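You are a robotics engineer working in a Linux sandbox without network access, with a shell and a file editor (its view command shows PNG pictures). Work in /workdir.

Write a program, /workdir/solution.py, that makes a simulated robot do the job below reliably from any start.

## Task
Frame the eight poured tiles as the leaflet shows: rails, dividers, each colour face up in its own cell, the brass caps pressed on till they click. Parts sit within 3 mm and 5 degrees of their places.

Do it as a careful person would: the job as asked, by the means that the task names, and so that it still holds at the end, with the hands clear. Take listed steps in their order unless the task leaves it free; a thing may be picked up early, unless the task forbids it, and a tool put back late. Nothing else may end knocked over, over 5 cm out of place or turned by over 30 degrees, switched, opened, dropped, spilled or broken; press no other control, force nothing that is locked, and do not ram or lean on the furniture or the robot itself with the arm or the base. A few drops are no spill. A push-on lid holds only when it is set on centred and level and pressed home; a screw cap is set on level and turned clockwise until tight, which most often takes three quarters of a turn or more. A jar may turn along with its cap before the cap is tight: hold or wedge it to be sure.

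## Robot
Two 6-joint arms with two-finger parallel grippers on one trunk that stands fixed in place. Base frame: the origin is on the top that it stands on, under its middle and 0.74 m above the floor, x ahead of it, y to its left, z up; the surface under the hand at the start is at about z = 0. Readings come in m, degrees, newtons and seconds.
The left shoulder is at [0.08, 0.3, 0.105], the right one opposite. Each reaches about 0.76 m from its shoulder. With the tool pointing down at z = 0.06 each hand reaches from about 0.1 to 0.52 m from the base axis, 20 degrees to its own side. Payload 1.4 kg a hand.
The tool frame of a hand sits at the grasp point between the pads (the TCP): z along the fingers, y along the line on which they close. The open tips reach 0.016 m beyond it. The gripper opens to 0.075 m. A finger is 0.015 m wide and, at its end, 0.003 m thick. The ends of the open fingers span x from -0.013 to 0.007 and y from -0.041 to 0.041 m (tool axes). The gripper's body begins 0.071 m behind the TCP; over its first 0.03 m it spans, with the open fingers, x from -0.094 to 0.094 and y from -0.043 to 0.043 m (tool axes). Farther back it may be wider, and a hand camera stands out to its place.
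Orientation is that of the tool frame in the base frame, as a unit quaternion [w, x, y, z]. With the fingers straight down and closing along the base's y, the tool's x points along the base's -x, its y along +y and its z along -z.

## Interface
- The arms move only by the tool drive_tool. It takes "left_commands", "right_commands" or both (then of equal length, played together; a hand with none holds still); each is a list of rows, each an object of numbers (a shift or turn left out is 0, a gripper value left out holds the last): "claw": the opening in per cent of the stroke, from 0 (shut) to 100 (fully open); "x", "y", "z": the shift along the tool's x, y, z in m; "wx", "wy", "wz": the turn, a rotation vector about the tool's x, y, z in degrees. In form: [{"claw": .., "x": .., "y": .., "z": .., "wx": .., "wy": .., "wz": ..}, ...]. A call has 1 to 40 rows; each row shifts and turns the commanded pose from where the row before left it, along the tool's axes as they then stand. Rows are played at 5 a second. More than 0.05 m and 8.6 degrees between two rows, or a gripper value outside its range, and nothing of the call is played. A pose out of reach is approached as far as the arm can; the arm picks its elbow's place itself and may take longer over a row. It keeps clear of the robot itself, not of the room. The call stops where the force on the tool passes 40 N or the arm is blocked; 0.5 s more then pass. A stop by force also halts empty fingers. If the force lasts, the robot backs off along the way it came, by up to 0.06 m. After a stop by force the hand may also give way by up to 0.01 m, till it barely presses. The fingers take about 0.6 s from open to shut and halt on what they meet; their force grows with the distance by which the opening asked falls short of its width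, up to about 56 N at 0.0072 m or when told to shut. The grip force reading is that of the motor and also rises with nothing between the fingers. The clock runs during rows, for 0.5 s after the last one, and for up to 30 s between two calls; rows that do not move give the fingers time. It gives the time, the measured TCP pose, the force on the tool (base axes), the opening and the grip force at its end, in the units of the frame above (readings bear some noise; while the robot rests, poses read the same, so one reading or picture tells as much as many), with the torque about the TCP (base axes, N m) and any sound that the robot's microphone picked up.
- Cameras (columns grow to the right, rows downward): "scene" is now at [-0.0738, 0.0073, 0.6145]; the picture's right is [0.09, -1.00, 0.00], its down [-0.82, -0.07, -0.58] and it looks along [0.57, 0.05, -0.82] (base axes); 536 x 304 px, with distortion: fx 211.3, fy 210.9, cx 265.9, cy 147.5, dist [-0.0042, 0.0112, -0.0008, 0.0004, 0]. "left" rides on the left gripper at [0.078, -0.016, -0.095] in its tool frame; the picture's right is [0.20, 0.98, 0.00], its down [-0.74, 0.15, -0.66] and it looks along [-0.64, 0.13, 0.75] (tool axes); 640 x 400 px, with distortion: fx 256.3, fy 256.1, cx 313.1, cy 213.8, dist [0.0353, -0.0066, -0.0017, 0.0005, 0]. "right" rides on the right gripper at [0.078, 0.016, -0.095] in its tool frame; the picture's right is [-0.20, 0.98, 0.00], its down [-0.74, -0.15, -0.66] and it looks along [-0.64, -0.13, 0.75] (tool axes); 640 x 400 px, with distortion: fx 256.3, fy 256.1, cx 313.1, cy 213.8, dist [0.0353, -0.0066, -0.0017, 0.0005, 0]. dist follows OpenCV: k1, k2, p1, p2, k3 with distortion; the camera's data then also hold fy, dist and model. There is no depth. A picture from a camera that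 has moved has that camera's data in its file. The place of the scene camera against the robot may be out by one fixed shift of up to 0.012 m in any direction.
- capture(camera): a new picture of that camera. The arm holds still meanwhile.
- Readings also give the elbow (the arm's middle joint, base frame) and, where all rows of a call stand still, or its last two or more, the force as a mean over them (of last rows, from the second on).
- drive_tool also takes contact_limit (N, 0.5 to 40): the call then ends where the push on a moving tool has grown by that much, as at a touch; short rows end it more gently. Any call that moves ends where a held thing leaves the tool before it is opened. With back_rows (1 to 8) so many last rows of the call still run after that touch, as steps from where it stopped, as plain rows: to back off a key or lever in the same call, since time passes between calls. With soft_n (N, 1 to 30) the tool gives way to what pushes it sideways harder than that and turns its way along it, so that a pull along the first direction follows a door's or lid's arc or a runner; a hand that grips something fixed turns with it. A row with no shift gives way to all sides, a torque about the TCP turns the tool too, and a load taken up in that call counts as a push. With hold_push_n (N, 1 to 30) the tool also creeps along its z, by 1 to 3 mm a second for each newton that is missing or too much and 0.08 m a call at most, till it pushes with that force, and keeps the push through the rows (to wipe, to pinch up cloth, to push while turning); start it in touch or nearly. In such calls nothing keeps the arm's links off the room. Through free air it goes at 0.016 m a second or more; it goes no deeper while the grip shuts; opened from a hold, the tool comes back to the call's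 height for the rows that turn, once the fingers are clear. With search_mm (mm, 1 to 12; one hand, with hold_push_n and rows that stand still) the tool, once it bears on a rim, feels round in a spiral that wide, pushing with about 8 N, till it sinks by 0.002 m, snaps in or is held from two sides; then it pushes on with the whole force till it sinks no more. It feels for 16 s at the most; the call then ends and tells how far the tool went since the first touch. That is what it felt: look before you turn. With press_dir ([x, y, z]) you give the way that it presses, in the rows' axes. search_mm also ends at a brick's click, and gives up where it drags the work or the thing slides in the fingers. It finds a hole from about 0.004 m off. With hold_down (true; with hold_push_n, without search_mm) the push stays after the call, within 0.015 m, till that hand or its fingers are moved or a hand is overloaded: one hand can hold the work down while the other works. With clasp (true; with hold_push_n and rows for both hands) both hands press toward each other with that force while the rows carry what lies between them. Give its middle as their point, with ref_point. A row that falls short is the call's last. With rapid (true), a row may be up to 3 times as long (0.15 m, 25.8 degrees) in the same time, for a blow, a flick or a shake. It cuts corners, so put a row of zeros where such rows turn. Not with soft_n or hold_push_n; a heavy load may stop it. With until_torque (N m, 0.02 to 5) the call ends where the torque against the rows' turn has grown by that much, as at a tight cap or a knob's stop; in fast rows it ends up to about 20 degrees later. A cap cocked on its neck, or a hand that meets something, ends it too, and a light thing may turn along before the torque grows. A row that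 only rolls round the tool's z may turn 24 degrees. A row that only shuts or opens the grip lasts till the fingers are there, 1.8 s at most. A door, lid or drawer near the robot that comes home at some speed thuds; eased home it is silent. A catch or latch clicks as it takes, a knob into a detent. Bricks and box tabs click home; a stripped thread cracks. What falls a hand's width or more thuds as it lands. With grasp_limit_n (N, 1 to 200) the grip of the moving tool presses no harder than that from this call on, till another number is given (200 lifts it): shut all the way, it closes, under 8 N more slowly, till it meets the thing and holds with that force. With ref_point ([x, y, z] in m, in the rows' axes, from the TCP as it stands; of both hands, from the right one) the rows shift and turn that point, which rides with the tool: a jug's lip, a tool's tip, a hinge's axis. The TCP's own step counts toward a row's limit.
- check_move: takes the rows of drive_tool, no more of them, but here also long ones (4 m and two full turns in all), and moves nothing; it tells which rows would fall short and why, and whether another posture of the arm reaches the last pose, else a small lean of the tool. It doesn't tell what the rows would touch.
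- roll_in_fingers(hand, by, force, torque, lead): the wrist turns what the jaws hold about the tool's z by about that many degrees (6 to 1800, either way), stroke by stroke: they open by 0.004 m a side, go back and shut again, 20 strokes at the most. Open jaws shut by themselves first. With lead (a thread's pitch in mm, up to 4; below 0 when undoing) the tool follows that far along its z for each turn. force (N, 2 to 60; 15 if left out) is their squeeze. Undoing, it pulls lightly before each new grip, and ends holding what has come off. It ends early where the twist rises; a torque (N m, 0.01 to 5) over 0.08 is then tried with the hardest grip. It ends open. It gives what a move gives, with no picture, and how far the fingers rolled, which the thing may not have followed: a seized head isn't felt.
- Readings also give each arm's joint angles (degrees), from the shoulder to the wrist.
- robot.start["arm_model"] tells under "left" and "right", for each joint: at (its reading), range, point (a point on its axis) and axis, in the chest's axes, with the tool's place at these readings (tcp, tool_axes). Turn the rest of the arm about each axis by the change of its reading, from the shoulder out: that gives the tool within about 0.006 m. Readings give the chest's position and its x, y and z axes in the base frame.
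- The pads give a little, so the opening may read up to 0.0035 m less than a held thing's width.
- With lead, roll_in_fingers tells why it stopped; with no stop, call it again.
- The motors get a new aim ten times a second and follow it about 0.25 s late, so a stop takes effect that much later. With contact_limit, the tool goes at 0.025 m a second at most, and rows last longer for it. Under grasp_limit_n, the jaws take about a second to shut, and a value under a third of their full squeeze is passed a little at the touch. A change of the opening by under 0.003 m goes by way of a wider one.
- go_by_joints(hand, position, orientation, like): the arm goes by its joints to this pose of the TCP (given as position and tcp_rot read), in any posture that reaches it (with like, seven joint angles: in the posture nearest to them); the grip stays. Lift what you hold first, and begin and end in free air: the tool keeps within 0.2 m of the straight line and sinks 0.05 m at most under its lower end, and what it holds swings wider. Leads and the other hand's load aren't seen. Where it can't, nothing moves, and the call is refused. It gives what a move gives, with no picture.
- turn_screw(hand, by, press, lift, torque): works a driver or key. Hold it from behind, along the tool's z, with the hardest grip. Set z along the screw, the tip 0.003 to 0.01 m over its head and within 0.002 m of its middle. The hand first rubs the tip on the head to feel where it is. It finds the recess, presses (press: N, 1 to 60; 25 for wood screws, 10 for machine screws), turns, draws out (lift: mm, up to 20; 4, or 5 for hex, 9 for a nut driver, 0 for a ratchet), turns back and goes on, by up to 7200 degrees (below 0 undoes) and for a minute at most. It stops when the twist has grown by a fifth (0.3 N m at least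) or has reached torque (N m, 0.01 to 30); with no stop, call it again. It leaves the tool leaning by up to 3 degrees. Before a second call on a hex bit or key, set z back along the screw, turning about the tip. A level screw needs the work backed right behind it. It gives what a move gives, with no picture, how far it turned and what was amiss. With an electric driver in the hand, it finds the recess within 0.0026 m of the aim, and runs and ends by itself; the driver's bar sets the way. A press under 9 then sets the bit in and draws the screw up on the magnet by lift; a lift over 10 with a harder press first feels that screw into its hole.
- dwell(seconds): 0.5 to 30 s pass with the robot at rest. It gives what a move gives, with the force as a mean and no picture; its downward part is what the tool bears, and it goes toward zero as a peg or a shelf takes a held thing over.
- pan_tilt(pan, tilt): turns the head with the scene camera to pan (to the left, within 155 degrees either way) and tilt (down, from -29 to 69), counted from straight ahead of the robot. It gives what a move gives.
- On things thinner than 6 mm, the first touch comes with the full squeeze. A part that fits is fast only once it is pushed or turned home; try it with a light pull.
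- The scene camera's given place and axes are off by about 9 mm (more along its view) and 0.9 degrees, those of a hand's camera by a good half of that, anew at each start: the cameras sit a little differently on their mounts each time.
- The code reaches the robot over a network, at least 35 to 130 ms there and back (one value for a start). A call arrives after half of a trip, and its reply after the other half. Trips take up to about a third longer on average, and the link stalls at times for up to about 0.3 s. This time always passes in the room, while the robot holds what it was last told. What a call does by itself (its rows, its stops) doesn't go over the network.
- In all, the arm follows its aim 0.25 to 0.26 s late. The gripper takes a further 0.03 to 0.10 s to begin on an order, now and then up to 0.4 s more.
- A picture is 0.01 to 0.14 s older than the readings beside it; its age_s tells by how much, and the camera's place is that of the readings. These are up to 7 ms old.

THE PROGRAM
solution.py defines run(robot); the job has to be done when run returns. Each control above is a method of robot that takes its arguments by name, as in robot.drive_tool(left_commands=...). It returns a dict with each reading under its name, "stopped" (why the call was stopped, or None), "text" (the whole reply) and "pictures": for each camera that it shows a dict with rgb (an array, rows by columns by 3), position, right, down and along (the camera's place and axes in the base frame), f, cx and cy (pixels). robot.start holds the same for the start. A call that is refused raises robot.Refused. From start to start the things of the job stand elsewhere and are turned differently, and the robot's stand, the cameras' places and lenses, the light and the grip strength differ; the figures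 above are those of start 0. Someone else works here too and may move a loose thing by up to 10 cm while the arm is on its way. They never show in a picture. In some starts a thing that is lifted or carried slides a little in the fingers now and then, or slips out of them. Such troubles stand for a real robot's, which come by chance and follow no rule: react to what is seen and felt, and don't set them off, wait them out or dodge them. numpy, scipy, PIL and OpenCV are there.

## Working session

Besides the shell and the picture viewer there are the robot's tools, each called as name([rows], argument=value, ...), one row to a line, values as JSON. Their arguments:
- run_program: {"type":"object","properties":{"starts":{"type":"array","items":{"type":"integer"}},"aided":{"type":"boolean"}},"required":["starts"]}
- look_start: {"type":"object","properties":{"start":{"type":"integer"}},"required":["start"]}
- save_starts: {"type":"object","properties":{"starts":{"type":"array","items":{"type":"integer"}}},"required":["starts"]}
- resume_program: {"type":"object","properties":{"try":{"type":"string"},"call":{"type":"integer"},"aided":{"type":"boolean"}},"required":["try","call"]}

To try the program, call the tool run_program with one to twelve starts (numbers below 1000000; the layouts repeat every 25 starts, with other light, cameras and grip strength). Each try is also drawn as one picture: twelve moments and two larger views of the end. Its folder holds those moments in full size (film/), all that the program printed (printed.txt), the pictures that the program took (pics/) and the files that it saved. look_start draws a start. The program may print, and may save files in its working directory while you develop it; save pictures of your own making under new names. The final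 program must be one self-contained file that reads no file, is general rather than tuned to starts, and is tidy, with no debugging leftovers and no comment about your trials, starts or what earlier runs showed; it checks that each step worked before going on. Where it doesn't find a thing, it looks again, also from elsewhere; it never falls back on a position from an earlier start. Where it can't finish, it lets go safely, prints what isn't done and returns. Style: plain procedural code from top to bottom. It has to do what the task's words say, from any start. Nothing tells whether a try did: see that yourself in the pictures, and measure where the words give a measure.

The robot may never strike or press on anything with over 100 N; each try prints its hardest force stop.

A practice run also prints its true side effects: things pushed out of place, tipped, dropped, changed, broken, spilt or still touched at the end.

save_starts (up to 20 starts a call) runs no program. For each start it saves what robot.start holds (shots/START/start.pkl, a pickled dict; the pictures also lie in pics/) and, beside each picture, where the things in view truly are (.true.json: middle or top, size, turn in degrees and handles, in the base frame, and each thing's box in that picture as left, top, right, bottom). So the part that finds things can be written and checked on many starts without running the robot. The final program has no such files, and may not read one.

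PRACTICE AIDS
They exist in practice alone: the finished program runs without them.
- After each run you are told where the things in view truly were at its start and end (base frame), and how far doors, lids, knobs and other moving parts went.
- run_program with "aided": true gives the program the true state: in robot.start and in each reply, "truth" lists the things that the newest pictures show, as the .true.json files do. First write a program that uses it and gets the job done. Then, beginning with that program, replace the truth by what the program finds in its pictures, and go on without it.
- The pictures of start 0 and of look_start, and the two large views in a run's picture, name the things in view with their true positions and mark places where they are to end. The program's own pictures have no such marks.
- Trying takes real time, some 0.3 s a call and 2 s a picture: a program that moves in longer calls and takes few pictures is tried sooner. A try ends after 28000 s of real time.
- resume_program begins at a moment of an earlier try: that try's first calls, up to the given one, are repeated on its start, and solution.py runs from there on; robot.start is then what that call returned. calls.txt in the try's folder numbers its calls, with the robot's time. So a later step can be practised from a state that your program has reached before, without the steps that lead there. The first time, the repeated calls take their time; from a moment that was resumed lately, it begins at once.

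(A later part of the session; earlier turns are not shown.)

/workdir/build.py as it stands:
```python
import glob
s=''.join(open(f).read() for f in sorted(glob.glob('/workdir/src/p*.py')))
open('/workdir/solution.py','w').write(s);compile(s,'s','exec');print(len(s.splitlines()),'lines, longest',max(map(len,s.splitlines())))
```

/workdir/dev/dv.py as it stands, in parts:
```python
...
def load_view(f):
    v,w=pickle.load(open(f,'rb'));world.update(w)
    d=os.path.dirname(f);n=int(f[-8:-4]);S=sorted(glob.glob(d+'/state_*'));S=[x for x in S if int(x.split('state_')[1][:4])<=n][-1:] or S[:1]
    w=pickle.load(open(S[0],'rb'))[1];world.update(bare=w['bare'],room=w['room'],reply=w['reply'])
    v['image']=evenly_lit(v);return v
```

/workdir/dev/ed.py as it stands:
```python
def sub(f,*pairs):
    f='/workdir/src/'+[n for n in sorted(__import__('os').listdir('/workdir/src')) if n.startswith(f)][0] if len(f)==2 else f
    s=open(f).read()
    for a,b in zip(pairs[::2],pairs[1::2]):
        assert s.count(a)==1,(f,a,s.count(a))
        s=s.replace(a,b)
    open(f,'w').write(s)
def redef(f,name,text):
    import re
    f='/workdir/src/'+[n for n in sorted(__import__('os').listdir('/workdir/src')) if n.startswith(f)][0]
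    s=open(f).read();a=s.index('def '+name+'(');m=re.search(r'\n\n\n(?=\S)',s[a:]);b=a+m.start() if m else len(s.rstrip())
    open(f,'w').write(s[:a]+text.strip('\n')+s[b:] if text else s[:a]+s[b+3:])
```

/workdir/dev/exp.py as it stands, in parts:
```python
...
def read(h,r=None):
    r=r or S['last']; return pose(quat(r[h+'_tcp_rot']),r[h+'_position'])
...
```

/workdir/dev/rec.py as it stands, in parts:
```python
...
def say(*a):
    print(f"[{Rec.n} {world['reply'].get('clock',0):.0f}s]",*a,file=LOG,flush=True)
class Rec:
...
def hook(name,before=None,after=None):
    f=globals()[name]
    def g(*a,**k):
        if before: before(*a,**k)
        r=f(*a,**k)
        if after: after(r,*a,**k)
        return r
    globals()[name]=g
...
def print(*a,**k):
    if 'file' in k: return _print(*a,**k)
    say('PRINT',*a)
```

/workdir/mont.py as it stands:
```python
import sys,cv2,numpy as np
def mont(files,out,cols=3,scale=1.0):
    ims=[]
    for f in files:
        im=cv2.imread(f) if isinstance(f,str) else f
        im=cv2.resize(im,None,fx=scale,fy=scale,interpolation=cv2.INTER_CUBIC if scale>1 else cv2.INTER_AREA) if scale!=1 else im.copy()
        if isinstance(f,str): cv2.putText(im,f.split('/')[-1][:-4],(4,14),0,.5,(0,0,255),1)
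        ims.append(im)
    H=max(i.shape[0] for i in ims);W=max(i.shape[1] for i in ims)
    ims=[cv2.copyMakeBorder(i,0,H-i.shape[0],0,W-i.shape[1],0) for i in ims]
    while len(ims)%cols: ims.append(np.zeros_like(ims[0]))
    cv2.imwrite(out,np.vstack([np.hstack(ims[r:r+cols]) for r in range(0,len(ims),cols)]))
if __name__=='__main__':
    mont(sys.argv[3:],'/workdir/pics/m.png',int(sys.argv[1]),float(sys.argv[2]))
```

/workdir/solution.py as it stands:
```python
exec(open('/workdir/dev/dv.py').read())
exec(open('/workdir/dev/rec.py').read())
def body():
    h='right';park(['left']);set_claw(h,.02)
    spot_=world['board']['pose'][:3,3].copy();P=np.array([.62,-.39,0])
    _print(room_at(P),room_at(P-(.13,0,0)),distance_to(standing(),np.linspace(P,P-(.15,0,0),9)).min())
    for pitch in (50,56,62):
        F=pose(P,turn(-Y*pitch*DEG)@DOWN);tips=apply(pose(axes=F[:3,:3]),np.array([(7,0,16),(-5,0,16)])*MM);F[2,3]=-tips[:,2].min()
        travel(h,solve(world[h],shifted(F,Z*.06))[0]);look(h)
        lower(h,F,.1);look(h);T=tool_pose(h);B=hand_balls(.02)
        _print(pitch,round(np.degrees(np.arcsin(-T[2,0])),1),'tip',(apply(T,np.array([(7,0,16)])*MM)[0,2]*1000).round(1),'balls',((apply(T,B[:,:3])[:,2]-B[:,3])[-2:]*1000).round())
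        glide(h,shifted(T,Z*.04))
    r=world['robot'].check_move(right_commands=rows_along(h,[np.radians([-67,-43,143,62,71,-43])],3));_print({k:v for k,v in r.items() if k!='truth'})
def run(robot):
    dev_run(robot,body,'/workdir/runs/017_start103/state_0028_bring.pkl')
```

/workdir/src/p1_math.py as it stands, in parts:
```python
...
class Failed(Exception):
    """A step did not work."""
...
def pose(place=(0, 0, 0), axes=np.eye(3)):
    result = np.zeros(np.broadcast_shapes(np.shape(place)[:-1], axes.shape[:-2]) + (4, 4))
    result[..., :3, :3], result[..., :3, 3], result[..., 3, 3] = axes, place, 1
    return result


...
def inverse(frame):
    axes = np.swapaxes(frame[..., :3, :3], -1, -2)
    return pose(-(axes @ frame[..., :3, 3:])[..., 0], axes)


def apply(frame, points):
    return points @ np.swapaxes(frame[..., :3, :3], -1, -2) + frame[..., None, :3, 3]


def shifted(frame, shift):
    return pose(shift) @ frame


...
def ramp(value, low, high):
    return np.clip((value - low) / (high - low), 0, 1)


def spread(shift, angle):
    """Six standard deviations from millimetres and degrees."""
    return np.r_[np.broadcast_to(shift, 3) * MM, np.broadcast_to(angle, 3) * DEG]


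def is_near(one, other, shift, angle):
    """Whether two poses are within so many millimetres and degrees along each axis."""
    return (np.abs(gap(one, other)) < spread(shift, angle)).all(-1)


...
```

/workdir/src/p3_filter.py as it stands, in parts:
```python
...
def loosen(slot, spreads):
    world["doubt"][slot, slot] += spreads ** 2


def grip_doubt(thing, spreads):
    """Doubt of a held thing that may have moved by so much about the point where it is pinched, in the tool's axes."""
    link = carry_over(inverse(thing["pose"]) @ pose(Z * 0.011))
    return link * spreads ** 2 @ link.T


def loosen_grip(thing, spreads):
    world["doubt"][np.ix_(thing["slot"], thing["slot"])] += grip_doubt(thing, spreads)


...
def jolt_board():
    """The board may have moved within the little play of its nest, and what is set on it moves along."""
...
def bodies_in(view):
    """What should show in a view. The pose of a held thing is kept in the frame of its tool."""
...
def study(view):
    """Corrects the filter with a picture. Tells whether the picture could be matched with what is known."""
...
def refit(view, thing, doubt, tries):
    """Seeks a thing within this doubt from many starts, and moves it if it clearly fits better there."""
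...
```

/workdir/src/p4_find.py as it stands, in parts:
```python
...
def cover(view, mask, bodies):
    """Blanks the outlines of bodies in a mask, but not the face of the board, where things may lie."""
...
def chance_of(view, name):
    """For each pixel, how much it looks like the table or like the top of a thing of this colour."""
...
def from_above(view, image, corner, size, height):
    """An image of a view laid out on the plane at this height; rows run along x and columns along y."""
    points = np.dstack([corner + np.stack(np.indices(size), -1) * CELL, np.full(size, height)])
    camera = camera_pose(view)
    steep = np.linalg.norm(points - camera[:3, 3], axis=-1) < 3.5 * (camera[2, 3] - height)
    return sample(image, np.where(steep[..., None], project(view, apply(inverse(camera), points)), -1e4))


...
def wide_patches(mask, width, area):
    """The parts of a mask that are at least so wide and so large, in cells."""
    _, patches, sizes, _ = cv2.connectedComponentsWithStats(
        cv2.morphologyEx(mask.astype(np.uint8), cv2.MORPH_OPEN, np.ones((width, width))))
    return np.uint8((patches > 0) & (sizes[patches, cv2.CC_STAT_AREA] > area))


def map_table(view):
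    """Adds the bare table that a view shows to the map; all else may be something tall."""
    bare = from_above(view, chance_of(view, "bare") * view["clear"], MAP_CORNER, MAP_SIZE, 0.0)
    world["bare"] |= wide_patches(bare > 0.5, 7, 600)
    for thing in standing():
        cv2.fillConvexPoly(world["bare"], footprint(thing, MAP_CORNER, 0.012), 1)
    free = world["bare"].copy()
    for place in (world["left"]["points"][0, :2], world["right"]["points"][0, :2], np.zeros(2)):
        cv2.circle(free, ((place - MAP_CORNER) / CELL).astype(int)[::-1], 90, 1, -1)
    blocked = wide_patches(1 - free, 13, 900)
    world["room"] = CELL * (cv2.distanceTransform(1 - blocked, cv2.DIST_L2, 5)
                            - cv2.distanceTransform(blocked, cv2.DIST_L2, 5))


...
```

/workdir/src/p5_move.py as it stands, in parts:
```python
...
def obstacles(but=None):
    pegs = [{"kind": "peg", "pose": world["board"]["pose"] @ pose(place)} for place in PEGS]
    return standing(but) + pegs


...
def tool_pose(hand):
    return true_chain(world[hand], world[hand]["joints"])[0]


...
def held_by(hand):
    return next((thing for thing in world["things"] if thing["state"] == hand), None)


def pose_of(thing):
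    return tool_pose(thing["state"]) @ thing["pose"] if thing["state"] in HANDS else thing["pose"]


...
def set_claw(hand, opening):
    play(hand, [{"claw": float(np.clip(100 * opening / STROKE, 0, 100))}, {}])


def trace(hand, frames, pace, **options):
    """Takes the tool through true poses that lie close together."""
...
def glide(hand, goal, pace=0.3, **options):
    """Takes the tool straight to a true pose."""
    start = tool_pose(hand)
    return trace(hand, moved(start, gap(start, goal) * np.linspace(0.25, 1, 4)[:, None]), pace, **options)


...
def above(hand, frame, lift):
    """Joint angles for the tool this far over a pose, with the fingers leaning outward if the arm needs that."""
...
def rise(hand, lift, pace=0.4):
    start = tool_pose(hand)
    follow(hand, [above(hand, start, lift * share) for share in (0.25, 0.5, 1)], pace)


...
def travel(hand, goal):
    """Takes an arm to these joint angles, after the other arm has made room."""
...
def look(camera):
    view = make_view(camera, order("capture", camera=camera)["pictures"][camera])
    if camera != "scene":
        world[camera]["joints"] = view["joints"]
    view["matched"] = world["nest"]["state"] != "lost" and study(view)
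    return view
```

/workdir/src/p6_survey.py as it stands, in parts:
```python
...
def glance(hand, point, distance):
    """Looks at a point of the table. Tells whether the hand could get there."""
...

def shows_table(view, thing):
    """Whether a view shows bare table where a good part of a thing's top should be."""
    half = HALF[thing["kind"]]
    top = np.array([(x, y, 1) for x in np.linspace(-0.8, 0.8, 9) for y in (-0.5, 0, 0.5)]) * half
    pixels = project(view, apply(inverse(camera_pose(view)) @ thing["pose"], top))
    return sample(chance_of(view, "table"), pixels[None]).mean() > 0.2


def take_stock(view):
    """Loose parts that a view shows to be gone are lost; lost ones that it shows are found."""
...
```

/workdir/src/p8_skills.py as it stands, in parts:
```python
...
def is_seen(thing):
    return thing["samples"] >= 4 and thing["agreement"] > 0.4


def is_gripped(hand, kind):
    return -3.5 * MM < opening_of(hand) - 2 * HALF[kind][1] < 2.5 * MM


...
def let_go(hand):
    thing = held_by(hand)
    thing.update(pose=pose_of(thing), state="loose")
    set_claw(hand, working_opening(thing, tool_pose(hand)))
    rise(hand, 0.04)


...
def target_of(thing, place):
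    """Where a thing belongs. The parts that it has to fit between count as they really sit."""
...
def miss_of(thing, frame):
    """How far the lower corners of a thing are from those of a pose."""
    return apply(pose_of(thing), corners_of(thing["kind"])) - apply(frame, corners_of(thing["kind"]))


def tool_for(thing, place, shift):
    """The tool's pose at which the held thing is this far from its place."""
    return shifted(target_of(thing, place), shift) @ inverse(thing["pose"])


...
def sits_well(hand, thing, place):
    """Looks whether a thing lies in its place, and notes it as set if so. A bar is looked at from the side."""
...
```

```bash
cd /workdir; cat src/p8_skills.py src/p9_run.py; cat dev/rec.py dev/dv.py
```

```text
# ---------------------------------------------------------------- picking

def corners_of(kind):
    return HALF[kind] * [(x, y, -1) for x in (-1, 1) for y in (-1, 1)]


def is_seen(thing):
    return thing["samples"] >= 4 and thing["agreement"] > 0.4


def is_gripped(hand, kind):
    return -3.5 * MM < opening_of(hand) - 2 * HALF[kind][1] < 2.5 * MM


def working_opening(thing, frame):
    """How far the fingers may open around a thing with the tool at this pose."""
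    narrow = 2 * (HALF[thing["kind"]][1] + FINGER_GAP)
    balls = hand_balls(narrow)
    near = (distance_to(obstacles(thing)[2:], apply(frame, balls[:, :3])) - balls[:, 3]).min()
    return narrow + 2 * np.clip((near - FINGER_GAP) / 2, 0, 3 * MM)


def lower(hand, goal, pace):
    """Lowers the tool to a pose, or till it touches. Friction may pass for a touch, so it goes on while it sinks."""
    for _ in range(3):
        height = tool_pose(hand)[2, 3]
        if not glide(hand, goal, pace, contact_limit=6) or tool_pose(hand)[2, 3] > height - MM:
            return
        if tool_pose(hand)[2, 3] < goal[2, 3] + 2 * MM:
            return


def approach(thing, place):
    """Goes over a thing with a plan that still fits after a close look, and gives that plan."""
    hands = HANDS
    for _ in range(4):
        plan, before = choose_plan(thing, place, hands), thing["pose"]
        if np.isinf(plan["cost"]):
            plan = choose_plan(thing, place)
        if np.isinf(plan["cost"]):
            any(glance(hand, before[:3, 3] * (1, 1, 0), 0.12) for hand in world["random"].permutation(HANDS))
            continue
        hands = (plan["hand"],)
        set_claw(plan["hand"], 2 * HALF[thing["kind"]][1] + 0.022)
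        travel(plan["hand"], above(plan["hand"], before @ plan["grasp"], 0.05))
        loosen(thing["slot"], spread((1, 1, 0), (0, 0, 1)))
        take_stock(look(plan["hand"]))
        if thing["state"] == "lost" or not is_seen(thing):
            thing["state"] = "lost"
            raise Failed(f"the {thing['kind']} is not where it was")
        if np.abs(gap(before, thing["pose"]) / spread(4, 4)).max() < 1:
            return plan
    raise Failed(f"there is no way to take the {thing['kind']}")


def pinched(kind, frame):
    """A thing's pose in the tool's frame once the fingers have squared it up between them."""
    across = max((frame @ twins(kind))[:, :3, 1], key=lambda axis: axis[1])
    return pose(frame[:3, 3] * (1, 0, 1), turn(np.cross(across, Y)) @ frame[:3, :3])


def pick(thing, plan):
    hand, kind = plan["hand"], thing["kind"]
    lift = HALF[kind][2] - apply(plan["grasp"], FINGER_BALLS[:2, :3])[:, 2].min() + 6 * MM
    set_claw(hand, working_opening(thing, thing["pose"] @ plan["grasp"]))
    follow(hand, [above(hand, thing["pose"] @ plan["grasp"], lift)], 0.5)
    look(hand)
    if not is_seen(thing):
        thing["state"] = "lost"
        raise Failed(f"the {kind} is not under the fingers")
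    goal = thing["pose"] @ plan["grasp"]
    glide(hand, true_chain(world[hand], above(hand, goal, lift - 3 * MM))[0])
    lower(hand, goal, 0.1)
    if tool_pose(hand)[2, 3] > goal[2, 3] + 3 * MM:
        raise Failed(f"the fingers did not get down around the {kind}")
    frame = inverse(tool_pose(hand)) @ thing["pose"]
    set_claw(hand, 0)
    if not is_gripped(hand, kind):
        thing["state"] = "lost"
        raise Failed(f"the fingers missed the {kind}")
    thing.update(state=hand, pose=pinched(kind, frame), usual=0.75)
    forget(thing["slot"], spread(0.05, 0.05))
    loosen_grip(thing, spread((0.6, 0.3, 0.5), (0.5, 0.6, 0.5)))
    rise(hand, 0.035)
    check_load(hand)


def check_load(hand):
    """Looks how the held thing sits in the fingers, since it may have slid."""
    thing = held_by(hand)
    if not is_gripped(hand, thing["kind"]):
        raise Failed(f"the {thing['kind']} slipped out")
    along, down = (0.2, 0.2) if thing["kind"] == "cap" else (0.6, 0.6) if thing["kind"] in TILES else (0.6, 0.2)
    loosen_grip(thing, spread((along, 0.05, down), (0.05, 0.6, 0.05)))
    view = look(hand)
    if thing["agreement"] < (0.55 if thing["kind"] == "cap" else max(thing["usual"] - 0.17, 0.55)):
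        refit(view, thing, grip_doubt(thing, spread((4, 0.6, 3), (1, 7, 1))), 30)
    thing["usual"] = thing["agreement"]
    if not is_seen(thing):
        raise Failed(f"the {thing['kind']} is not seen in the fingers")


# ---------------------------------------------------------------- setting down

def let_go(hand):
    thing = held_by(hand)
    thing.update(pose=pose_of(thing), state="loose")
    set_claw(hand, working_opening(thing, tool_pose(hand)))
    rise(hand, 0.04)


def put_down(hand, spot_pose, grasp):
    """Lays the held thing on a free spot."""
    thing = held_by(hand)
    travel(hand, above(hand, spot_pose @ grasp, 0.03))
    look(hand)
    lower(hand, shifted(spot_pose @ grasp, -Z * MM), 0.1)
    let_go(hand)
    lay(thing, flat_pose(*thing["pose"][:2, 3], spot_pose[2, 3], yaw_of(thing["pose"])), 3, 3)


def set_aside(hand):
    """Lays the held thing on the nearest free spot, as it sits in the fingers."""
    thing = held_by(hand)
    spots, grasp = free_spots(thing), inverse(thing["pose"])
    spots = (spots[:, None] @ twins(thing["kind"])).reshape(-1, 4, 4)
    costs = strain(hand, spots @ grasp, thing["kind"], 0.012, obstacles(thing))
    costs = costs + 10 * np.linalg.norm(spots[:, :3, 3] - pose_of(thing)[:3, 3], axis=1)
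    if not np.isfinite(costs).any():
        raise Failed(f"there is no room for the {thing['kind']}")
    put_down(hand, spots[costs.argmin()], grasp)


def target_of(thing, place):
    """Where a thing belongs. The parts that it has to fit between count as they really sit."""
    goal = world["board"]["pose"] @ place
    shifts, weights = np.zeros(3), np.full(3, 1e-6)
    for other in standing(thing)[2:]:
        touching = distance_to([other], apply(goal, np.vstack([spine(thing["kind"]), HALF[thing["kind"]] * (X, -X, Y, -Y)])))
        if other["state"] == "set" and other["kind"] not in TILES + ("cap",) and touching.min() < 4 * MM:
            own = inverse(world["board"]["pose"] @ other["place"])
            error = apply(other["pose"] @ own, goal[None, :3, 3])[0] - goal[:3, 3]
            binds = np.abs(other["pose"][:3, 1]) + 4 * (thing["kind"] == "short divider" and other["kind"] == "long divider")
            shifts, weights = shifts + error * binds, weights + binds
    if thing["kind"].endswith("rail") or thing["kind"] == "cap":
        return goal
    return shifted(goal, shifts / weights * (1, 1, 0))


def miss_of(thing, frame):
    """How far the lower corners of a thing are from those of a pose."""
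    return apply(pose_of(thing), corners_of(thing["kind"])) - apply(frame, corners_of(thing["kind"]))


def tool_for(thing, place, shift):
    """The tool's pose at which the held thing is this far from its place."""
    return shifted(target_of(thing, place), shift) @ inverse(thing["pose"])


def insert(thing, place):
    """Lowers the held thing into its place. Where it catches, it is lifted, looked at and tried again."""
    hand, entry = thing["state"], ENTRY[thing["kind"]] * MM
    travel(hand, above(hand, tool_for(thing, place, Z * 0), entry + 0.014))
    check_load(hand)
    height = entry
    for attempt in range(16):
        glide(hand, tool_for(thing, place, Z * (height + 3 * MM)))
        check_load(hand)
        scatter = world["random"].normal(size=3) * (1, 1, 0) * min(0.1 * attempt, 0.7) * MM
        lower(hand, tool_for(thing, place, scatter - Z * MM), 0.06)
        jolt_board()
        loosen_grip(thing, spread((0.3, 0, 0.3), (0, 1.5, 0)))
        check_load(hand)
        heights = miss_of(thing, target_of(thing, place))[:, 2]
        if heights.mean() < (5 if thing["kind"] == "cap" else 2.5) * MM and heights.max() < 6 * MM:
            return
        height = min(heights.max(), entry)
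    raise Failed(f"the {thing['kind']} does not go in")


def set_in(thing, plan):
    """Sets the held thing in its place."""
    hand, place, kind, clicks = plan["hand"], plan["place"], thing["kind"], world["clicks"]
    insert(thing, place)
    if kind.endswith("rail"):
        away = world["board"]["pose"][:3, :3] @ np.sign(place[:3, 3] * (1, 1, 0))
        glide(hand, shifted(tool_pose(hand), 2 * MM * away))
        jolt_board()
    for _ in range(6 * (kind == "long divider")):
        if np.abs(miss_of(thing, target_of(thing, place)) @ thing_across(thing)).max() < 0.5 * MM:
            break
        glide(hand, tool_for(thing, place, Z * MM))
        check_load(hand)
    for force in (12, 18, 24, 30):
        if kind == "cap" and world["clicks"] == clicks:
            glide(hand, shifted(tool_pose(hand), -Z * 0.02), 0.05, contact_limit=force)
    if kind == "cap" and world["clicks"] == clicks:
        raise Failed("the cap does not click")
    let_go(hand)
    if not sits_well(hand, thing, place):
        raise Failed(f"the {kind} does not sit right")


def thing_across(thing):
    return pose_of(thing)[:3, 1]


def sits_well(hand, thing, place):
    """Looks whether a thing lies in its place, and notes it as set if so. A bar is looked at from the side."""
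    tie(thing, place, world["board"], spread((0.7, 0.7, 0.2), (0.2, 0.1, 0.03 / HALF[thing["kind"]][0])))
    thing["place"] = place
    set_claw(hand, STROKE)
    if HALF[thing["kind"]][0] > 0.05:
        joints = view_over(hand, thing["pose"][:3, 3], 0.11, thing["pose"][:3, 1])
        if joints is not None:
            travel(hand, joints)
    view = look(hand)
    if not is_seen(thing) or thing["worse half"] < 0.5 or np.abs(miss_of(thing, world["board"]["pose"] @ place)).max() > 2.5 * MM:
        thing.update(state="loose", pose=shifted(thing["pose"], Z * 4 * MM))
        refit(view, thing, np.diag(spread(3, (3, 0.3 / HALF[thing["kind"]][0], 2)) ** 2), 30)
    return thing["state"] == "set"


# ---------------------------------------------------------------- the job

def loose(kind):
    return [thing for thing in standing() if thing["kind"] == kind and thing["state"] == "loose"]


def bring(kind, place):
    """Fills one place with a part of this kind."""
    if lost(kind):
        search(kind, lost(kind)[0]["pose"][:3, 3])
    if not loose(kind):
        raise Failed(f"a {kind} can't be found")
    thing = min(loose(kind), key=lambda thing: min(make_plan(thing, place)["cost"], 20) - 30 * (
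        distance_to([world["nest"]], thing["pose"][:3, 3] * (1, 1, 0)) < 0))
    for _ in range(4):
        plan = approach(thing, place)
        pick(thing, plan)
        if "place" in plan:
            return set_in(thing, plan)
        put_down(plan["hand"], plan["spot"], plan["grasp"])
    raise Failed(f"the {kind} did not get near its place")


def recover():
    """Gets both hands free and clear after a step has failed."""
    for hand in HANDS:
        thing = held_by(hand)
        if thing and not is_gripped(hand, thing["kind"]):
            thing.update(pose=pose_of(thing), state="lost")
        if tool_pose(hand)[2, 3] < 0.06:
            rise(hand, 0.03)
        if held_by(hand):
            set_aside(hand)


def open_places():
    filled = [thing for thing in standing()[2:] if thing["state"] == "set"]
    return [(kind, place) for places in STEPS for kind, place in places if not any(
        thing["kind"] == kind and np.allclose(thing["place"][:3, 3], place[:3, 3]) for thing in filled)]


def work():
    """Fills the places in order. A step that fails is tried again, a few times."""
    failures = 0
    while open_places():
        try:
            if failures:
                recover()
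            bring(*open_places()[0])
            failures = 0
        except (Failed, world["robot"].Refused) as trouble:
            failures += 1
            if failures > 8:
                raise
            print(f"Trying again: {trouble}")


def run(robot):
    set_up(robot)
    try:
        survey()
        work()
    except (Failed, robot.Refused) as trouble:
        print(f"Stopped: {trouble}. Not in place: {', '.join(kind for kind, _ in open_places())}")
    try:
        recover()
        park(HANDS)
    except (Failed, robot.Refused) as trouble:
        print(f"The hands may not be clear: {trouble}")
# development wrapper: logs calls, draws overlays, saves the state for resuming
import pickle,copy,traceback,functools
LOG=open('log.txt','w');RAW=open('raw.pkl','wb')
def say(*a):
    print(f"[{Rec.n} {world['reply'].get('clock',0):.0f}s]",*a,file=LOG,flush=True)
class Rec:
    n=0;truth=[]
    def __init__(s,robot): s.r=robot;s.start=robot.start;s.Refused=robot.Refused
    def __getattr__(s,name):
        def f(**k):
            Rec.n+=1;r=getattr(s.r,name)(**k)
            if name!='capture': pickle.dump((Rec.n,name,k,{a:b for a,b in r.items() if a not in('pictures','truth','text')},{h:world[h]['aim'] for h in HANDS if h in world},sys._getframe(3).f_code.co_name,sys._getframe(5).f_code.co_name),RAW);RAW.flush()
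            if name=='capture': Rec.truth=r.get('truth') or []
            if name=='drive_tool':
                h='left' if 'left_commands' in k else 'right';R=k[h+'_commands'];o={a:b for a,b in k.items() if 'commands' not in a and a!='press_dir'}
                extra={a:b for a,b in r.items() if not a.startswith(('left_','right_','chest','head','text','truth','pictures','clock','stopped in','stops so')) and b and 'allow' not in a}
                if 'changed by as much' in extra.get('stopped',''): extra['stopped']='TOUCH'
                if o or extra or VERBOSE: say('drive',h[0],len(R),f"{np.linalg.norm([sum(x.get(c,0) for x in R) for c in 'xyz'])*1000:.1f}",*o.values(),'F',r[h+'_contact_force'],'op',r[h+'_opening'],extra or '')
            return r
        return f
VERBOSE=False
def save_state(tag):
    pickle.dump((Rec.n,{k:v for k,v in world.items() if k!='robot'}),open(f'state_{Rec.n:04d}_{tag}.pkl','wb'))
def errs(th):
    T=[t for t in Rec.truth if kind_of(t['name'])==th['kind']]
    if not T or th['state']=='lost': return ''
    P=pose_of(th);t=min(T,key=lambda t:np.linalg.norm(P[:3,3]-t['centre']));s=symmetry(th['kind'])/DEG
    return f"true z {t['centre'][2]*1000:.0f} t{t['tilt']}"
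_study=study
def study(view):
    pickle.dump(({k:v for k,v in view.items() if k not in('image','chances')},{k:v for k,v in world.items() if k not in('robot','bare','room','reply')}),open(f'view_{Rec.n:04d}.pkl','wb'))
    H=[t for t in world['things'] if t['state']==view['camera']];P0=H and H[0]['pose'];C0=camera_pose(view)
    ok=_study(view)
    bad=[f"{t['kind']}:{t['samples']}:{t['agreement']:.2f}" for t in world['things'] if t['state']!='lost' and t.get('samples',0)>15 and t['agreement']<.5]
    s=f"cam {np.linalg.norm(gap(C0,camera_pose(view))[:3])*1000:.1f}"
    if H:
        t=H[0];s+=f" held {t['samples']}:{t['agreement']:.2f} slid {np.round(gap(P0,t['pose'])/spread(1,1),1)[[0,2,4]]}"
        if CUR.get('place') is not None:
            g=gap(target_of(t,CUR['place']),pose_of(t))/spread(1,1)
            if np.abs(g[:2]).max()<20: s+=f" off {np.round(g,1)} {errs(t)}"
    say('study',view['camera'][0],'' if ok else 'UNMATCHED',f"{view['agreement']:.2f}",s,bad or '')
    cv2.imwrite(f"v{Rec.n:04d}.jpg",draw(view,1 if view['camera']!='scene' else 2),[cv2.IMWRITE_JPEG_QUALITY,90])
    return ok
CUR={}
def hook(name,before=None,after=None):
    f=globals()[name]
    def g(*a,**k):
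        if before: before(*a,**k)
        r=f(*a,**k)
        if after: after(r,*a,**k)
        return r
    globals()[name]=g
hook('bring',lambda kind,place:(CUR.clear(),say('=== BRING',kind,place[:2,3]*1000),save_state('bring')))
hook('choose_plan',after=lambda p,t,*a:say('plan',t['kind'],np.round(t['pose'][:2,3]*1000),desc(p),np.round(p['spot'][:3,3]*1000) if 'spot' in p else ''))
hook('set_in',lambda t,p:(CUR.update(place=p['place']),world.update(cur=(t,p)),save_state('set')))
hook('sits_well',after=lambda r,h,t,p:say('SITS',r,t['samples'],round(t['agreement'],2),round(t['worse half'],2),np.round(gap(world['board']['pose']@p,t['pose'])/spread(1,1),1),errs(t)))
hook('refit',lambda v,t,d,n:CUR.update(P=t['pose'],a=t['agreement']),lambda r,v,t,d,n:say('REFIT',t['kind'],round(CUR['a'],2),round(t['agreement'],2),np.round(gap(CUR['P'],t['pose'])/spread(1,1),1)))
hook('pinched',lambda k,f:say('pinch',np.round(f[:3,3]*1000,1),'op',[opening_of(h) for h in HANDS]))
def dev_run(robot,body,state=None):
    t0=time.time();robot=Rec(robot)
    try:
        if state:
            Rec.n,w=pickle.load(open(state,'rb'));world.update(w,robot=robot)
        else: set_up(robot)
        body()
    except Exception:
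        say(traceback.format_exc());_print(traceback.format_exc()[-150:])
    save_state('end');say('real',time.time()-t0)
_print=print
def print(*a,**k):
    if 'file' in k: return _print(*a,**k)
    say('PRINT',*a)
import pickle,sys,time,glob,os
for f in sorted(glob.glob('/workdir/src/p*.py')): exec(compile(open(f).read(),f,'exec'))
sys.path.insert(0,'/workdir')
from mont import mont
np.set_printoptions(precision=2,suppress=True,linewidth=220)
class Fake:
    def __init__(s,start): s.start=start
def kind_of(n): return {'corner cap':'cap','long frame rail':'long rail','short frame rail':'short rail'}.get(n,n.split()[0] if 'poured tile' in n else n)
def draw(view,sc=2,pts=True):
    im=cv2.resize(view['rgb'][...,::-1],None,fx=sc,fy=sc,interpolation=cv2.INTER_CUBIC);B=bodies_in(view)
    S,off,q=match_edges(view,B,3,1)
    for u,g in zip(project(view,S[:,:3]),(q>.45)&(np.abs(off)<1.2)): cv2.circle(im,tuple(np.round(((u+.5)*sc-.5)*8).astype(int)),8 if sc>1 else 6,(0,200,0) if g else (255,0,255),-1,cv2.LINE_AA,3)
    return im
def ortho(view,z=.008,res=.002,img=None,x=(-.02,.74),y=(.85,-.65)):
    xs,ys=np.meshgrid(np.arange(x[1],x[0],-res),np.arange(y[0],y[1],-res),indexing='ij')
    P=np.stack([xs,ys,xs*0+z],-1);return sample(view['image'] if img is None else img,project(view,apply(inverse(camera_pose(view)),P)))
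def use_truth(truths,sh=.5,an=.5):
    for t in {tuple(t['centre']):t for L in truths for t in L}.values():
        th=[a for a in world['things'] if a['kind']==kind_of(t['name']) and a['state']=='lost']
        if th: lay(th[0],flat_pose(*t['centre'],t['yaw']*DEG),sh,an);th[0]['t']=t
def labels(v):
    chance_of(v,'table');C=dict(COLOURS,table=(200,200,200),other=(0,0,0),white=(255,255,255),grey=(0,255,255),cream=(255,255,0),brass=(255,0,255))
    return (sum(c[...,None]*np.array(C[k]) for k,c in v['chances'].items() if k in C)*(.5+.5*v['clear'][...,None])).astype(np.uint8)[...,::-1]
def desc(p):
    if not np.isfinite(p['cost']): return 'NONE'
    g=p['grasp'];z=g[:3,2];x=g[:3,0];y=g[:3,1]
    return f"{p['hand'][0]}{'R' if 'spot' in p else ''} c{p['cost']:.1f} p{np.degrees(np.arcsin(-x[2])):.0f}"+(f" r{np.degrees(np.arcsin(y[2])):.0f}" if abs(y[2])>.01 else '')
def mapimg():
    im=np.dstack([(np.clip(world['room']*2000+128,0,255)).astype(np.uint8)]*3);im[world['room']<0,2]=200
    for a in standing(): cv2.polylines(im,[footprint(a,MAP_CORNER,0)],True,(255,0,0))
    y=int((world['nest']['pose'][1,3]+1.2)/CELL);return im[50:500,y-320:y+320][::-1,::-1].copy()
def why(t,hand,rough=False,lift=.012):
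    k=t['kind'];tools,costs=grasps(k,rough);F=(t['pose']@twins(k)@tools[:,None]).reshape(-1,4,4)
    j,room=solve(world[hand],np.stack([F,shifted(F,Z*lift)]));c=clearances(hand,j[0],hand_balls(2*(HALF[k][1]+FINGER_GAP)),obstacles(t))
    room=room.min(0)/DEG;ok=room>1.5
    print(k,hand,t['pose'][:2,3]*1000,'ik ok',ok.sum(),'best room',room.max().round(1),*([f'near {c[1][ok].max()*1000:.1f} around {c[2][ok].max()*1000:.1f}'] if ok.any() else []))
import json
def load_pic(f):
    j=json.load(open(f[:-4]+'.json'));j['rgb']=cv2.imread(f)[...,::-1].copy();return j
def freefit(view,bodies,n=1,firm=spread(8,3),stages=((10,2),(6,1),(4,1),(3,1),(3,1)),w=2):
    # the first n bodies move together (step in the camera's frame)
    off=np.zeros(6);Fm=np.diag(firm**-2.);c=pose(bodies[0][1][:3,3])
    for reach,scale in stages:
        M=c@step(off)@inverse(c);B=[(s,M@f,u) for s,f,u in bodies[:n]]+[(s,f,None) for s,f,u in bodies[n:]]
        S,m,q=match_edges(view,B,reach,scale);sl=edge_slopes(view,S,c);ch=np.zeros(6)
        for width in np.geomspace(reach,w,6):
            W=sl.T*edge_weights(q,m-sl@ch,width,scale);ch=np.linalg.solve(W@sl+Fm,W@m-Fm@off)
        off=off+ch
    return c@step(off)@inverse(c),S,m-sl@ch,q,B

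def load_view(f):
    v,w=pickle.load(open(f,'rb'));world.update(w)
    d=os.path.dirname(f);n=int(f[-8:-4]);S=sorted(glob.glob(d+'/state_*'));S=[x for x in S if int(x.split('state_')[1][:4])<=n][-1:] or S[:1]
    w=pickle.load(open(S[0],'rb'))[1];world.update(bare=w['bare'],room=w['room'],reply=w['reply'])
    v['image']=evenly_lit(v);return v
```

```bash
cd /workdir; cat > /tmp/e1.py <<'EOF'
exec(open('/workdir/dev/ed.py').read())
sub('p7','for y in (64, 0, -64)]','for y in (0, 64, -64)]',
'FINGER_GAP = 2.5 * MM\n','PITCHES = (*range(-15, 41, 5), 44, 48)\nFINGER_GAP = 2.5 * MM\n',
'np.arange(-15, 41, 5), rolls))','PITCHES, rolls))',
'''    return pose(places, axes), 0.25 * rank + ((pitch - 12) / 25) ** 2 + (roll / 10) ** 2
''','''    tools = pose(places, axes)
    low = (apply(tools, BODY_BALLS[:, :3])[..., 2] - BODY_BALLS[:, 3]).min(1) + HALF[kind][2]
    costs = 0.25 * rank + ((pitch - 12) / 25) ** 2 + (roll / 10) ** 2 + ramp(low, 0.015, 0)
    return tools[low > 0], costs[low > 0]
''',
'< 0.64)','< 0.65)',
'1.5 * ramp(room, 8, 1.5)','2.5 * ramp(room, 9, 1.5)',
'''np.inf)
    return costs
''','''np.inf)
        for awkward in world[hand]["awkward"]:
            costs[likely] += 1.5 * is_near(frames[likely], awkward, (25, 25, 100), 12)
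    return costs
''')
redef('p7','make_relay','''
def make_relay(thing, place, hands):
    """The best way to take a thing to a free spot from which it can go to its place."""
    kind, others, plans = thing["kind"], obstacles(thing), [{"cost": np.inf}]
    rough, rough_costs = grasps(kind, True)
    picks = {hand: ways_to_hold(hand, kind, thing["pose"], rough, 0.008, others) for hand in hands}
    hands, spots = [hand for hand in hands if np.isfinite(picks[hand][0]).any()], free_spots(thing)
    if not hands or not len(spots):
        return plans[0]
    tools, costs = grasps(kind, False)
    onward = np.full(len(spots), np.inf)
    for hand in HANDS:
        sets = costs + ways_to_hold(hand, kind, world["board"]["pose"] @ place, tools, (ENTRY[kind] + 4) * MM, others)[0]
        few = np.argsort(sets)[:4]
        onward = np.minimum(onward, (sets[few] + ways_to_hold(hand, kind, spots, tools[few], 0.012, others)[0]).min(1))
    spots, onward = spots[np.argsort(onward)[:60]], np.sort(onward)[:60]
    onward = onward + 2 * np.linalg.norm(spots[:, :3, 3] - thing["pose"][:3, 3], axis=1)
    for hand in hands:
        costs, first = rough_costs + picks[hand][0], picks[hand][1]
        few = np.argsort(costs)[:6]
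        puts, last = ways_to_hold(hand, kind, spots, rough[few], 0.012, others)
        totals = costs[few] + puts + onward[:, None]
        where, how = np.unravel_index(totals.argmin(), totals.shape)
        twin = twins(kind)[first[few[how]]]
        plans.append({"hand": hand, "cost": totals.min() + 2, "grasp": twin @ rough[few[how]],
                      "spot": spots[where] @ twins(kind)[last[where, how]] @ inverse(twin)})
    return min(plans, key=lambda plan: plan["cost"])
''')
sub('p7','def choose_plan(thing, place, hands=HANDS):','def choose_plan(thing, place, hands):')
sub('p6','''def shows_table(''','''def peer_at(point):
    """Looks at a point and the table around it from some new side."""
    for _ in range(12):
        aim = (point + world["random"].normal(size=3) * 0.05) * (1, 1, 0)
        if glance(HANDS[world["random"].integers(2)], aim, world["random"].uniform(0.11, 0.26)):
            return


def shows_table(''')
redef('p8','lower','''
def lower(hand, goal, pace, force):
    """Lowers the tool to a pose, or till it touches. Friction may pass for a touch, so it goes on while it sinks."""
    for attempt in range(4):
        height = tool_pose(hand)[2, 3]
        if not glide(hand, goal, pace, contact_limit=force) or tool_pose(hand)[2, 3] < goal[2, 3] + 1.5 * MM:
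            return
        if attempt and tool_pose(hand)[2, 3] > height - MM:
            return
''')
redef('p8','approach','''
def approach(thing, place):
    """Goes over a thing with a plan that still fits after a close look, and gives that plan."""
    hands = HANDS
    for _ in range(5):
        plan, before = choose_plan(thing, place, hands), thing["pose"]
        if np.isinf(plan["cost"]) and hands != HANDS:
            plan = choose_plan(thing, place, HANDS)
        if np.isinf(plan["cost"]):
            hands = HANDS
            peer_at(before[:3, 3])
        else:
            hands = (plan["hand"],)
            set_claw(plan["hand"], 2 * HALF[thing["kind"]][1] + 0.022)
            travel(plan["hand"], above(plan["hand"], before @ plan["grasp"], 0.05))
            loosen(thing["slot"], spread((1, 1, 0), (0, 0, 1)))
            take_stock(look(plan["hand"]))
            if not is_seen(thing):
                thing["state"] = "lost"
            elif thing["state"] == "loose" and is_near(before, thing["pose"], 4, 4):
                return plan
        if thing["state"] == "lost":
            raise Failed(f"the {thing['kind']} is not where it was")
    raise Failed(f"there is no way to take the {thing['kind']}")
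''')
sub('p8','''thing["agreement"] > 0.4
''','''thing["agreement"] > 0.4 and thing["ends"] > 0.3
''',
'''    lower(hand, goal, 0.1)
    if tool_pose(hand)[2, 3] > goal[2, 3] + 3 * MM:''','''    lower(hand, goal, 0.1, 12)
    if not is_near(tool_pose(hand), goal, (4, 4, 3), 3):''',
'lower(hand, shifted(spot_pose @ grasp, -Z * MM), 0.1)','lower(hand, shifted(spot_pose @ grasp, -2 * MM * Z), 0.1, 8)')
redef('p8','check_load','''
def check_load(hand):
    """Looks how the held thing sits in the fingers, since it may have slid. The fingers hide most of a cap."""
    thing = held_by(hand)
    if not is_gripped(hand, thing["kind"]):
        raise Failed(f"the {thing['kind']} slipped out")
    along, down = (0.2, 0.2) if thing["kind"] == "cap" else (0.6, 0.6) if thing["kind"] in TILES else (0.6, 0.2)
    loosen_grip(thing, spread((along, 0.05, down), (0.05, 0.6, 0.05)))
    view = look(hand)
    if thing["kind"] != "cap":
        if thing["agreement"] < max(thing["usual"] - 0.2, 0.55) or not is_seen(thing):
            refit(view, thing, grip_doubt(thing, spread((4, 0.6, 3), (1, 7, 1))), 30)
        thing["usual"] = thing["agreement"]
        if thing["agreement"] < 0.35:
            raise Failed(f"the {thing['kind']} is not seen in the fingers")
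''')
redef('p8','thing_across','')
redef('p8','insert','''
def sink(thing, place, goal):
    """Lowers the tool toward a pose, and gives the heights of the held thing's corners over its seat."""
    lower(thing["state"], goal, 0.06, 6)
    jolt_board()
    loosen_grip(thing, spread((0.3, 0, 0.3), (0, 1.5, 0)))
    check_load(thing["state"])
    return miss_of(thing, target_of(thing, place))[:, 2]


def over_seat(thing, place, depth):
    """The pose straight below the tool at which the held thing would be this far under its seat."""
    return shifted(tool_pose(thing["state"]), -Z * (miss_of(thing, target_of(thing, place))[:, 2].mean() + depth))


def wiggle(thing, place, size):
    """Rubs the held thing round its place in growing circles, bearing down lightly, so that it finds the way in."""
    hand, shares = thing["state"], np.linspace(0, 1, 37)
    middle = tool_for(thing, place, Z * miss_of(thing, target_of(thing, place))[:, 2].mean())
    circles = size * (0.45 + 0.55 * shares) * np.exp(2j * np.pi * (3 * shares + world["random"].random()))
    shifts = np.c_[circles.real, circles.imag, -(1.5 + 2 * shares) * MM]
    trace(hand, shifted(middle, np.vstack([shifts, shifts[-1] * Z])), 0.05, contact_limit=20)


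def press(thing, place, clicks):
    """Presses a cap down, harder each time. Tells whether it has clicked home."""
    for force in (14, 20, 28):
        if world["clicks"] == clicks:
            glide(thing["state"], over_seat(thing, place, 0.02), 0.05, contact_limit=force)
    return world["clicks"] > clicks or is_near(pose(pose_of(thing)[:3, 3]), pose(target_of(thing, place)[:3, 3]),
                                               (2.5, 2.5, 0.8), 1)


def insert(thing, place):
    """Lowers the held thing into its place. Where it catches, it is rubbed about, or lifted and tried again."""
    hand, kind, clicks = thing["state"], thing["kind"], world["clicks"]
    travel(hand, above(hand, tool_for(thing, place, Z * 0), (ENTRY[kind] + 14) * MM))
    check_load(hand)
    for attempt in range(5):
        glide(hand, tool_for(thing, place, Z * (ENTRY[kind] + 3) * MM))
        check_load(hand)
        limit = (4.5 if kind == "cap" else 2.5 + 0.4 * attempt) * MM
        heights, last = sink(thing, place, tool_for(thing, place, -3 * MM * Z)), np.inf
        while limit < max(heights.mean(), heights.max() - 3.5 * MM) and heights.mean() < last - 1.5 * MM:
            last = heights.mean()
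            wiggle(thing, place, (3 + 0.4 * attempt) * MM)
            heights = sink(thing, place, over_seat(thing, place, 3 * MM))
        is_in = max(heights.mean(), heights.max() - 3.5 * MM) <= limit
        if (is_in or world["clicks"] > clicks) and press(thing, place, clicks) if kind == "cap" else is_in:
            return
        rise(hand, max((ENTRY[kind] + 3) * MM - heights.min(), 2 * MM), 0.15)
    world[hand]["awkward"].append(tool_pose(hand))
    raise Failed(f"the {kind} does not go in")


def centre(thing, place):
    """Nudges the long divider to the middle of its play, so that the short ones fit over it."""
    for attempt in range(20):
        goal = target_of(thing, place)
        notches = apply(inverse(goal) @ pose_of(thing), np.outer((-0.064, 0.064), X))
        if np.abs(notches[:, 1]).max() < (0.4 + 0.02 * attempt) * MM:
            return
        glide(thing["state"], tool_for(thing, place, Z * MM))
        check_load(thing["state"])
''')
redef('p8','set_in','''
def set_in(thing, plan):
    """Sets the held thing in its place. A rail is pushed outward on its pegs, to leave room for the dividers."""
    hand, place, kind = plan["hand"], plan["place"], thing["kind"]
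    insert(thing, place)
    if kind.endswith("rail"):
        away = world["board"]["pose"][:3, :3] @ np.sign(place[:3, 3] * (1, 1, 0))
        glide(hand, shifted(tool_pose(hand), 3.5 * MM * away))
        jolt_board()
    if kind == "long divider":
        centre(thing, place)
    let_go(hand)
    if not sits_well(hand, thing, place):
        raise Failed(f"the {kind} does not sit right")
''')
sub('p8','''    view = look(hand)
    if not is_seen(thing) or thing["worse half"] < 0.5 or np.abs(miss_of(thing, world["board"]["pose"] @ place)).max() > 2.5 * MM:
''','''    view = take_stock(look(hand))
    off = np.abs(miss_of(thing, world["board"]["pose"] @ place)).max()
    if thing["kind"] != "cap" and (not is_seen(thing) or thing["worse half"] < 0.5 or off > 2.5 * MM):
''')
sub('p4','''    bare = from_above(view, chance_of(view, "bare") * view["clear"], MAP_CORNER, MAP_SIZE, 0.0)
    world["bare"] |= wide_patches(bare > 0.5, 7, 600)
''','''    layers = np.dstack([chance_of(view, "bare") * view["clear"], cover(view, view["clear"].copy(), bodies_in(view))])
    bare, seen = cv2.split(from_above(view, layers.astype(np.float32), MAP_CORNER, MAP_SIZE, 0.0))
    known = (seen > 0.5) & (world["bare"] > 0)
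    if not world["bare"].any() or (bare[known] > 0.5).sum() > 0.4 * known.sum():
        world["bare"] |= wide_patches(bare > 0.5, 7, 600)
''')
f='/workdir/dev/rec.py'
sub(f,'''pickle.dump(({k:v for k,v in view.items() if k not in('image','chances')},''','''pickle.dump(({'truth':Rec.truth,**{k:v for k,v in view.items() if k not in('image','chances')}},''',
'''s+=f" held {t['samples']}:{t['agreement']:.2f} slid''','''s+=f" held {t['samples']}:{t['agreement']:.2f}:{t['ends']:.2f} slid''',
'''round(t['worse half'],2),np''','''round(t['worse half'],2),round(t['ends'],2),np''',
'''def dev_run(''','''hook('wiggle',lambda t,p,s:say('WIGGLE',round(s*1000,1)))
hook('peer_at',lambda p:say('PEER',p*1000))
hook('search',lambda k,p:say('SEARCH',k,p*1000))
MAXFAIL=14
def dev_run(''',
'''world.update(w,robot=robot)
''','''world.update(w,robot=robot);world.setdefault('clicks',0)
            for h in HANDS: world[h].setdefault('awkward',[])
            for t in world['things']: t.setdefault('ends',1)
''',
'''    say('PRINT',*a)''','''    say('PRINT',*a);Rec.fails=getattr(Rec,'fails',0)+1
    if Rec.fails>MAXFAIL: raise RuntimeError('too many failures')''')
sub('/workdir/dev/dv.py',"v,w=pickle.load(open(f,'rb'));world.update(w)\n","v,w=pickle.load(open(f,'rb'));world.update(w)\n    for h in HANDS: world[h].setdefault('awkward',[])\n")
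EOF
python3 /tmp/e1.py && python3 build.py && python3 -m pyflakes solution.py 2>&1 | head; cat lg.sh; ls
```

```text
1796 lines, longest 128
python3.13: No module named pyflakes
#!/bin/bash
# lg.sh run from to : compact log between call numbers
awk -v a=$2 -v b=$3 '{n=substr($1,2)+0} n>=a&&n<=b' runs/$1*/log.txt | sed -E 's/ +/ /g; s/\[ /[/g; s/ \]/]/g; s/study //; s/drive /d/; s/^\[([0-9]+) [0-9]+s\]/\1/; s/\{.stopped.: .TOUCH.\}/TOUCH/; s/([0-9])\.0?([] ,])/\1\2/g' | cut -c1-${4:-170}
__pycache__
a.txt
b.txt
build.py
cal1.py
cal2.py
cal3.py
cal4.py
cal5.py
cal6.py
cal7.py
crop.py
dev
lay.py
lg.sh
mont.py
pics
runs
shots
show.py
solution.py
src
start0
t.py
t2.py
t3.py
```

```bash
cd /workdir; export OPENBLAS_NUM_THREADS=1; cat > t.py <<'EOF'
exec(open('dev/dv.py').read())
for run in ('017_start103','017_start101'):
  for f in sorted(glob.glob(f'runs/{run}/view_*.pkl'))[:60]:
    view=load_view(f)
    if world['nest']['state']=='lost': continue
    ok=study(view)
    layers = np.dstack([chance_of(view, "bare") * view["clear"], cover(view, view["clear"].copy(), bodies_in(view))])
    bare, seen = cv2.split(from_above(view, layers.astype(np.float32), MAP_CORNER, MAP_SIZE, 0.0))
    known = (seen > 0.5) & (world["bare"] > 0)
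    print(f[-8:-4],view['camera'][0],int(ok),round((bare[known]>.5).mean(),2),end=' | ')
  print()
EOF
python3 t.py 2>&1 | tail -20
```

```text
0014 s 1 0.8 | 0015 s 1 0.91 | 0017 l 1 0.62 | 0019 l 1 0.71 | 0021 l 1 0.87 | 0024 r 1 0.86 | 0026 r 1 0.83 | 0028 r 1 0.81 | 0031 r 1 0.67 | 0034 r 1 0.64 | 0039 r 1 0.66 | 0041 r 1 0.7 | 0043 r 1 0.65 | 0046 r 1 0.63 | 0048 r 1 0.64 | 0051 r 1 0.64 | 0053 r 1 0.64 | 0057 r 1 0.62 | 0059 r 1 0.64 | 0061 r 1 0.5 | 0067 r 1 0.82 | 0071 l 1 0.39 | 0074 l 1 0.39 | 0077 l 1 0.04 | 0082 l 1 0.35 | 0084 l 1 0.35 | 0086 l 1 0.81 | 0090 l 1 0.41 | 0096 l 1 0.51 | 0099 l 1 0.67 | 0102 l 1 0.66 | 0107 l 1 0.66 | 0109 l 1 0.58 | 0111 l 1 0.56 | 0113 l 1 0.5 | 0119 l 1 0.6 | 0123 r 1 0.82 | 0126 r 1 0.78 | 0131 r 1 0.8 | 0133 r 1 0.8 | 0135 r 1 0.79 | 0138 r 1 0.71 | 0140 r 1 0.81 | 0143 r 1 0.82 | 0149 r 1 0.74 | 0153 l 1 0.77 | 0156 l 1 0.63 | 0161 l 1 0.66 | 0163 l 1 0.56 | 0165 l 1 0.57 | 0168 l 1 0.4 | 0170 l 1 0.5 | 0172 l 1 0.58 | 0174 l 1 0.47 | 0177 l 1 0.67 | 0184 l 1 0.73 | 0190 l 1 0.28 | 0193 l 1 0.39 | 0198 l 1 0.53 | 0200 l 1 0.19 | 
0014 s 1 0.8 | 0015 s 1 0.9 | 0018 l 1 0.82 | 0020 l 1 0.6 | 0022 l 1 0.86 | 0025 r 1 0.89 | 0027 r 1 0.88 | 0029 r 1 0.77 | 0033 l 1 0.8 | 0036 l 1 0.78 | 0041 l 1 0.76 | 0043 l 1 0.54 | 0045 l 1 0.51 | 0047 l 1 0.34 | 0053 l 1 0.82 | 0057 r 1 0.58 | 0060 r 1 0.45 | 0067 r 1 0.5 | 0069 r 1 0.84 | 0071 r 1 0.83 | 0074 r 1 0.79 | 0076 r 1 0.81 | 0079 r 1 0.76 | 0085 r 1 0.83 | 0088 r 1 0.72 | 0091 r 1 0.58 | 0096 r 1 0.67 | 0098 r 1 0.77 | 0100 r 1 0.74 | 0104 r 1 0.71 | 0106 r 1 0.71 | 0109 r 1 0.69 | 0111 r 1 0.7 | 0114 r 1 0.69 | 0116 r 1 0.7 | 0118 r 1 0.69 | 0120 r 1 0.7 | 0123 r 1 0.67 | 0129 r 1 0.93 | 0132 r 1 0.82 | 0135 r 1 0.73 | 0140 r 1 0.78 | 0142 r 1 0.84 | 0144 r 1 0.82 | 0147 r 1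 0.8 | 0149 r 1 0.8 | 0152 r 1 0.8 | 0154 r 1 0.8 | 0157 r 1 0.79 | 0159 r 1 0.8 | 0162 r 1 0.79 | 0164 r 1 0.8 | 0167 r 1 0.8 | 0169 r 1 0.8 | 0172 r 1 0.8 | 0178 r 1 0.74 | 0183 l 1 0.94 | 0186 l 1 0.85 | 0191 l 1 0.92 | 0193 l 1 0.64 | 
```

```bash
cd /workdir; export OPENBLAS_NUM_THREADS=1; cat show.py; cat > t.py <<'EOF'
exec(open('dev/dv.py').read())
ims=[]
for n in (71,77,82,200):
    view=load_view(f'runs/017_start103/view_{n:04d}.pkl');ok=study(view)
    im=np.clip(view['image'],0,255).astype(np.uint8)[...,::-1].copy();b=chance_of(view,'bare')>.5
    im2=im.copy();im2[b]=(im2[b]*.5+(0,120,0)).astype(np.uint8)
    ims.append(np.hstack([view['rgb'][...,::-1],im2]))
cv2.imwrite('pics/m.png',cv2.resize(np.vstack(ims),None,fx=.7,fy=.7))
EOF
python3 t.py 2>&1 | tail -20
```

```text
exec(open('dev/dv.py').read())
# show.py run scale cols x0 y0 x1 y1 n...
run,sc,cols=sys.argv[1],float(sys.argv[2]),int(sys.argv[3]);x0,y0,x1,y1=map(int,sys.argv[4:8]);ims=[];k=int(np.ceil(sc))
for n in sys.argv[8:]:
    raw=n.endswith('r');pre=n.endswith('p');n=int(n.rstrip('rp'))
    v=load_view(glob.glob(f'runs/{run}*/view_{n:04d}.pkl')[0])
    if not pre and not raw: study(v)
    im=cv2.resize(v['rgb'][...,::-1],None,fx=k,fy=k,interpolation=cv2.INTER_CUBIC) if raw else draw(v,k)
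    im=cv2.resize(im[y0*k:y1*k,x0*k:x1*k],None,fx=sc/k,fy=sc/k,interpolation=cv2.INTER_AREA);cv2.putText(im,str(n),(3,15),0,.5,(255,255,255));ims.append(im)
mont(ims,'pics/m.png',cols,1)
```

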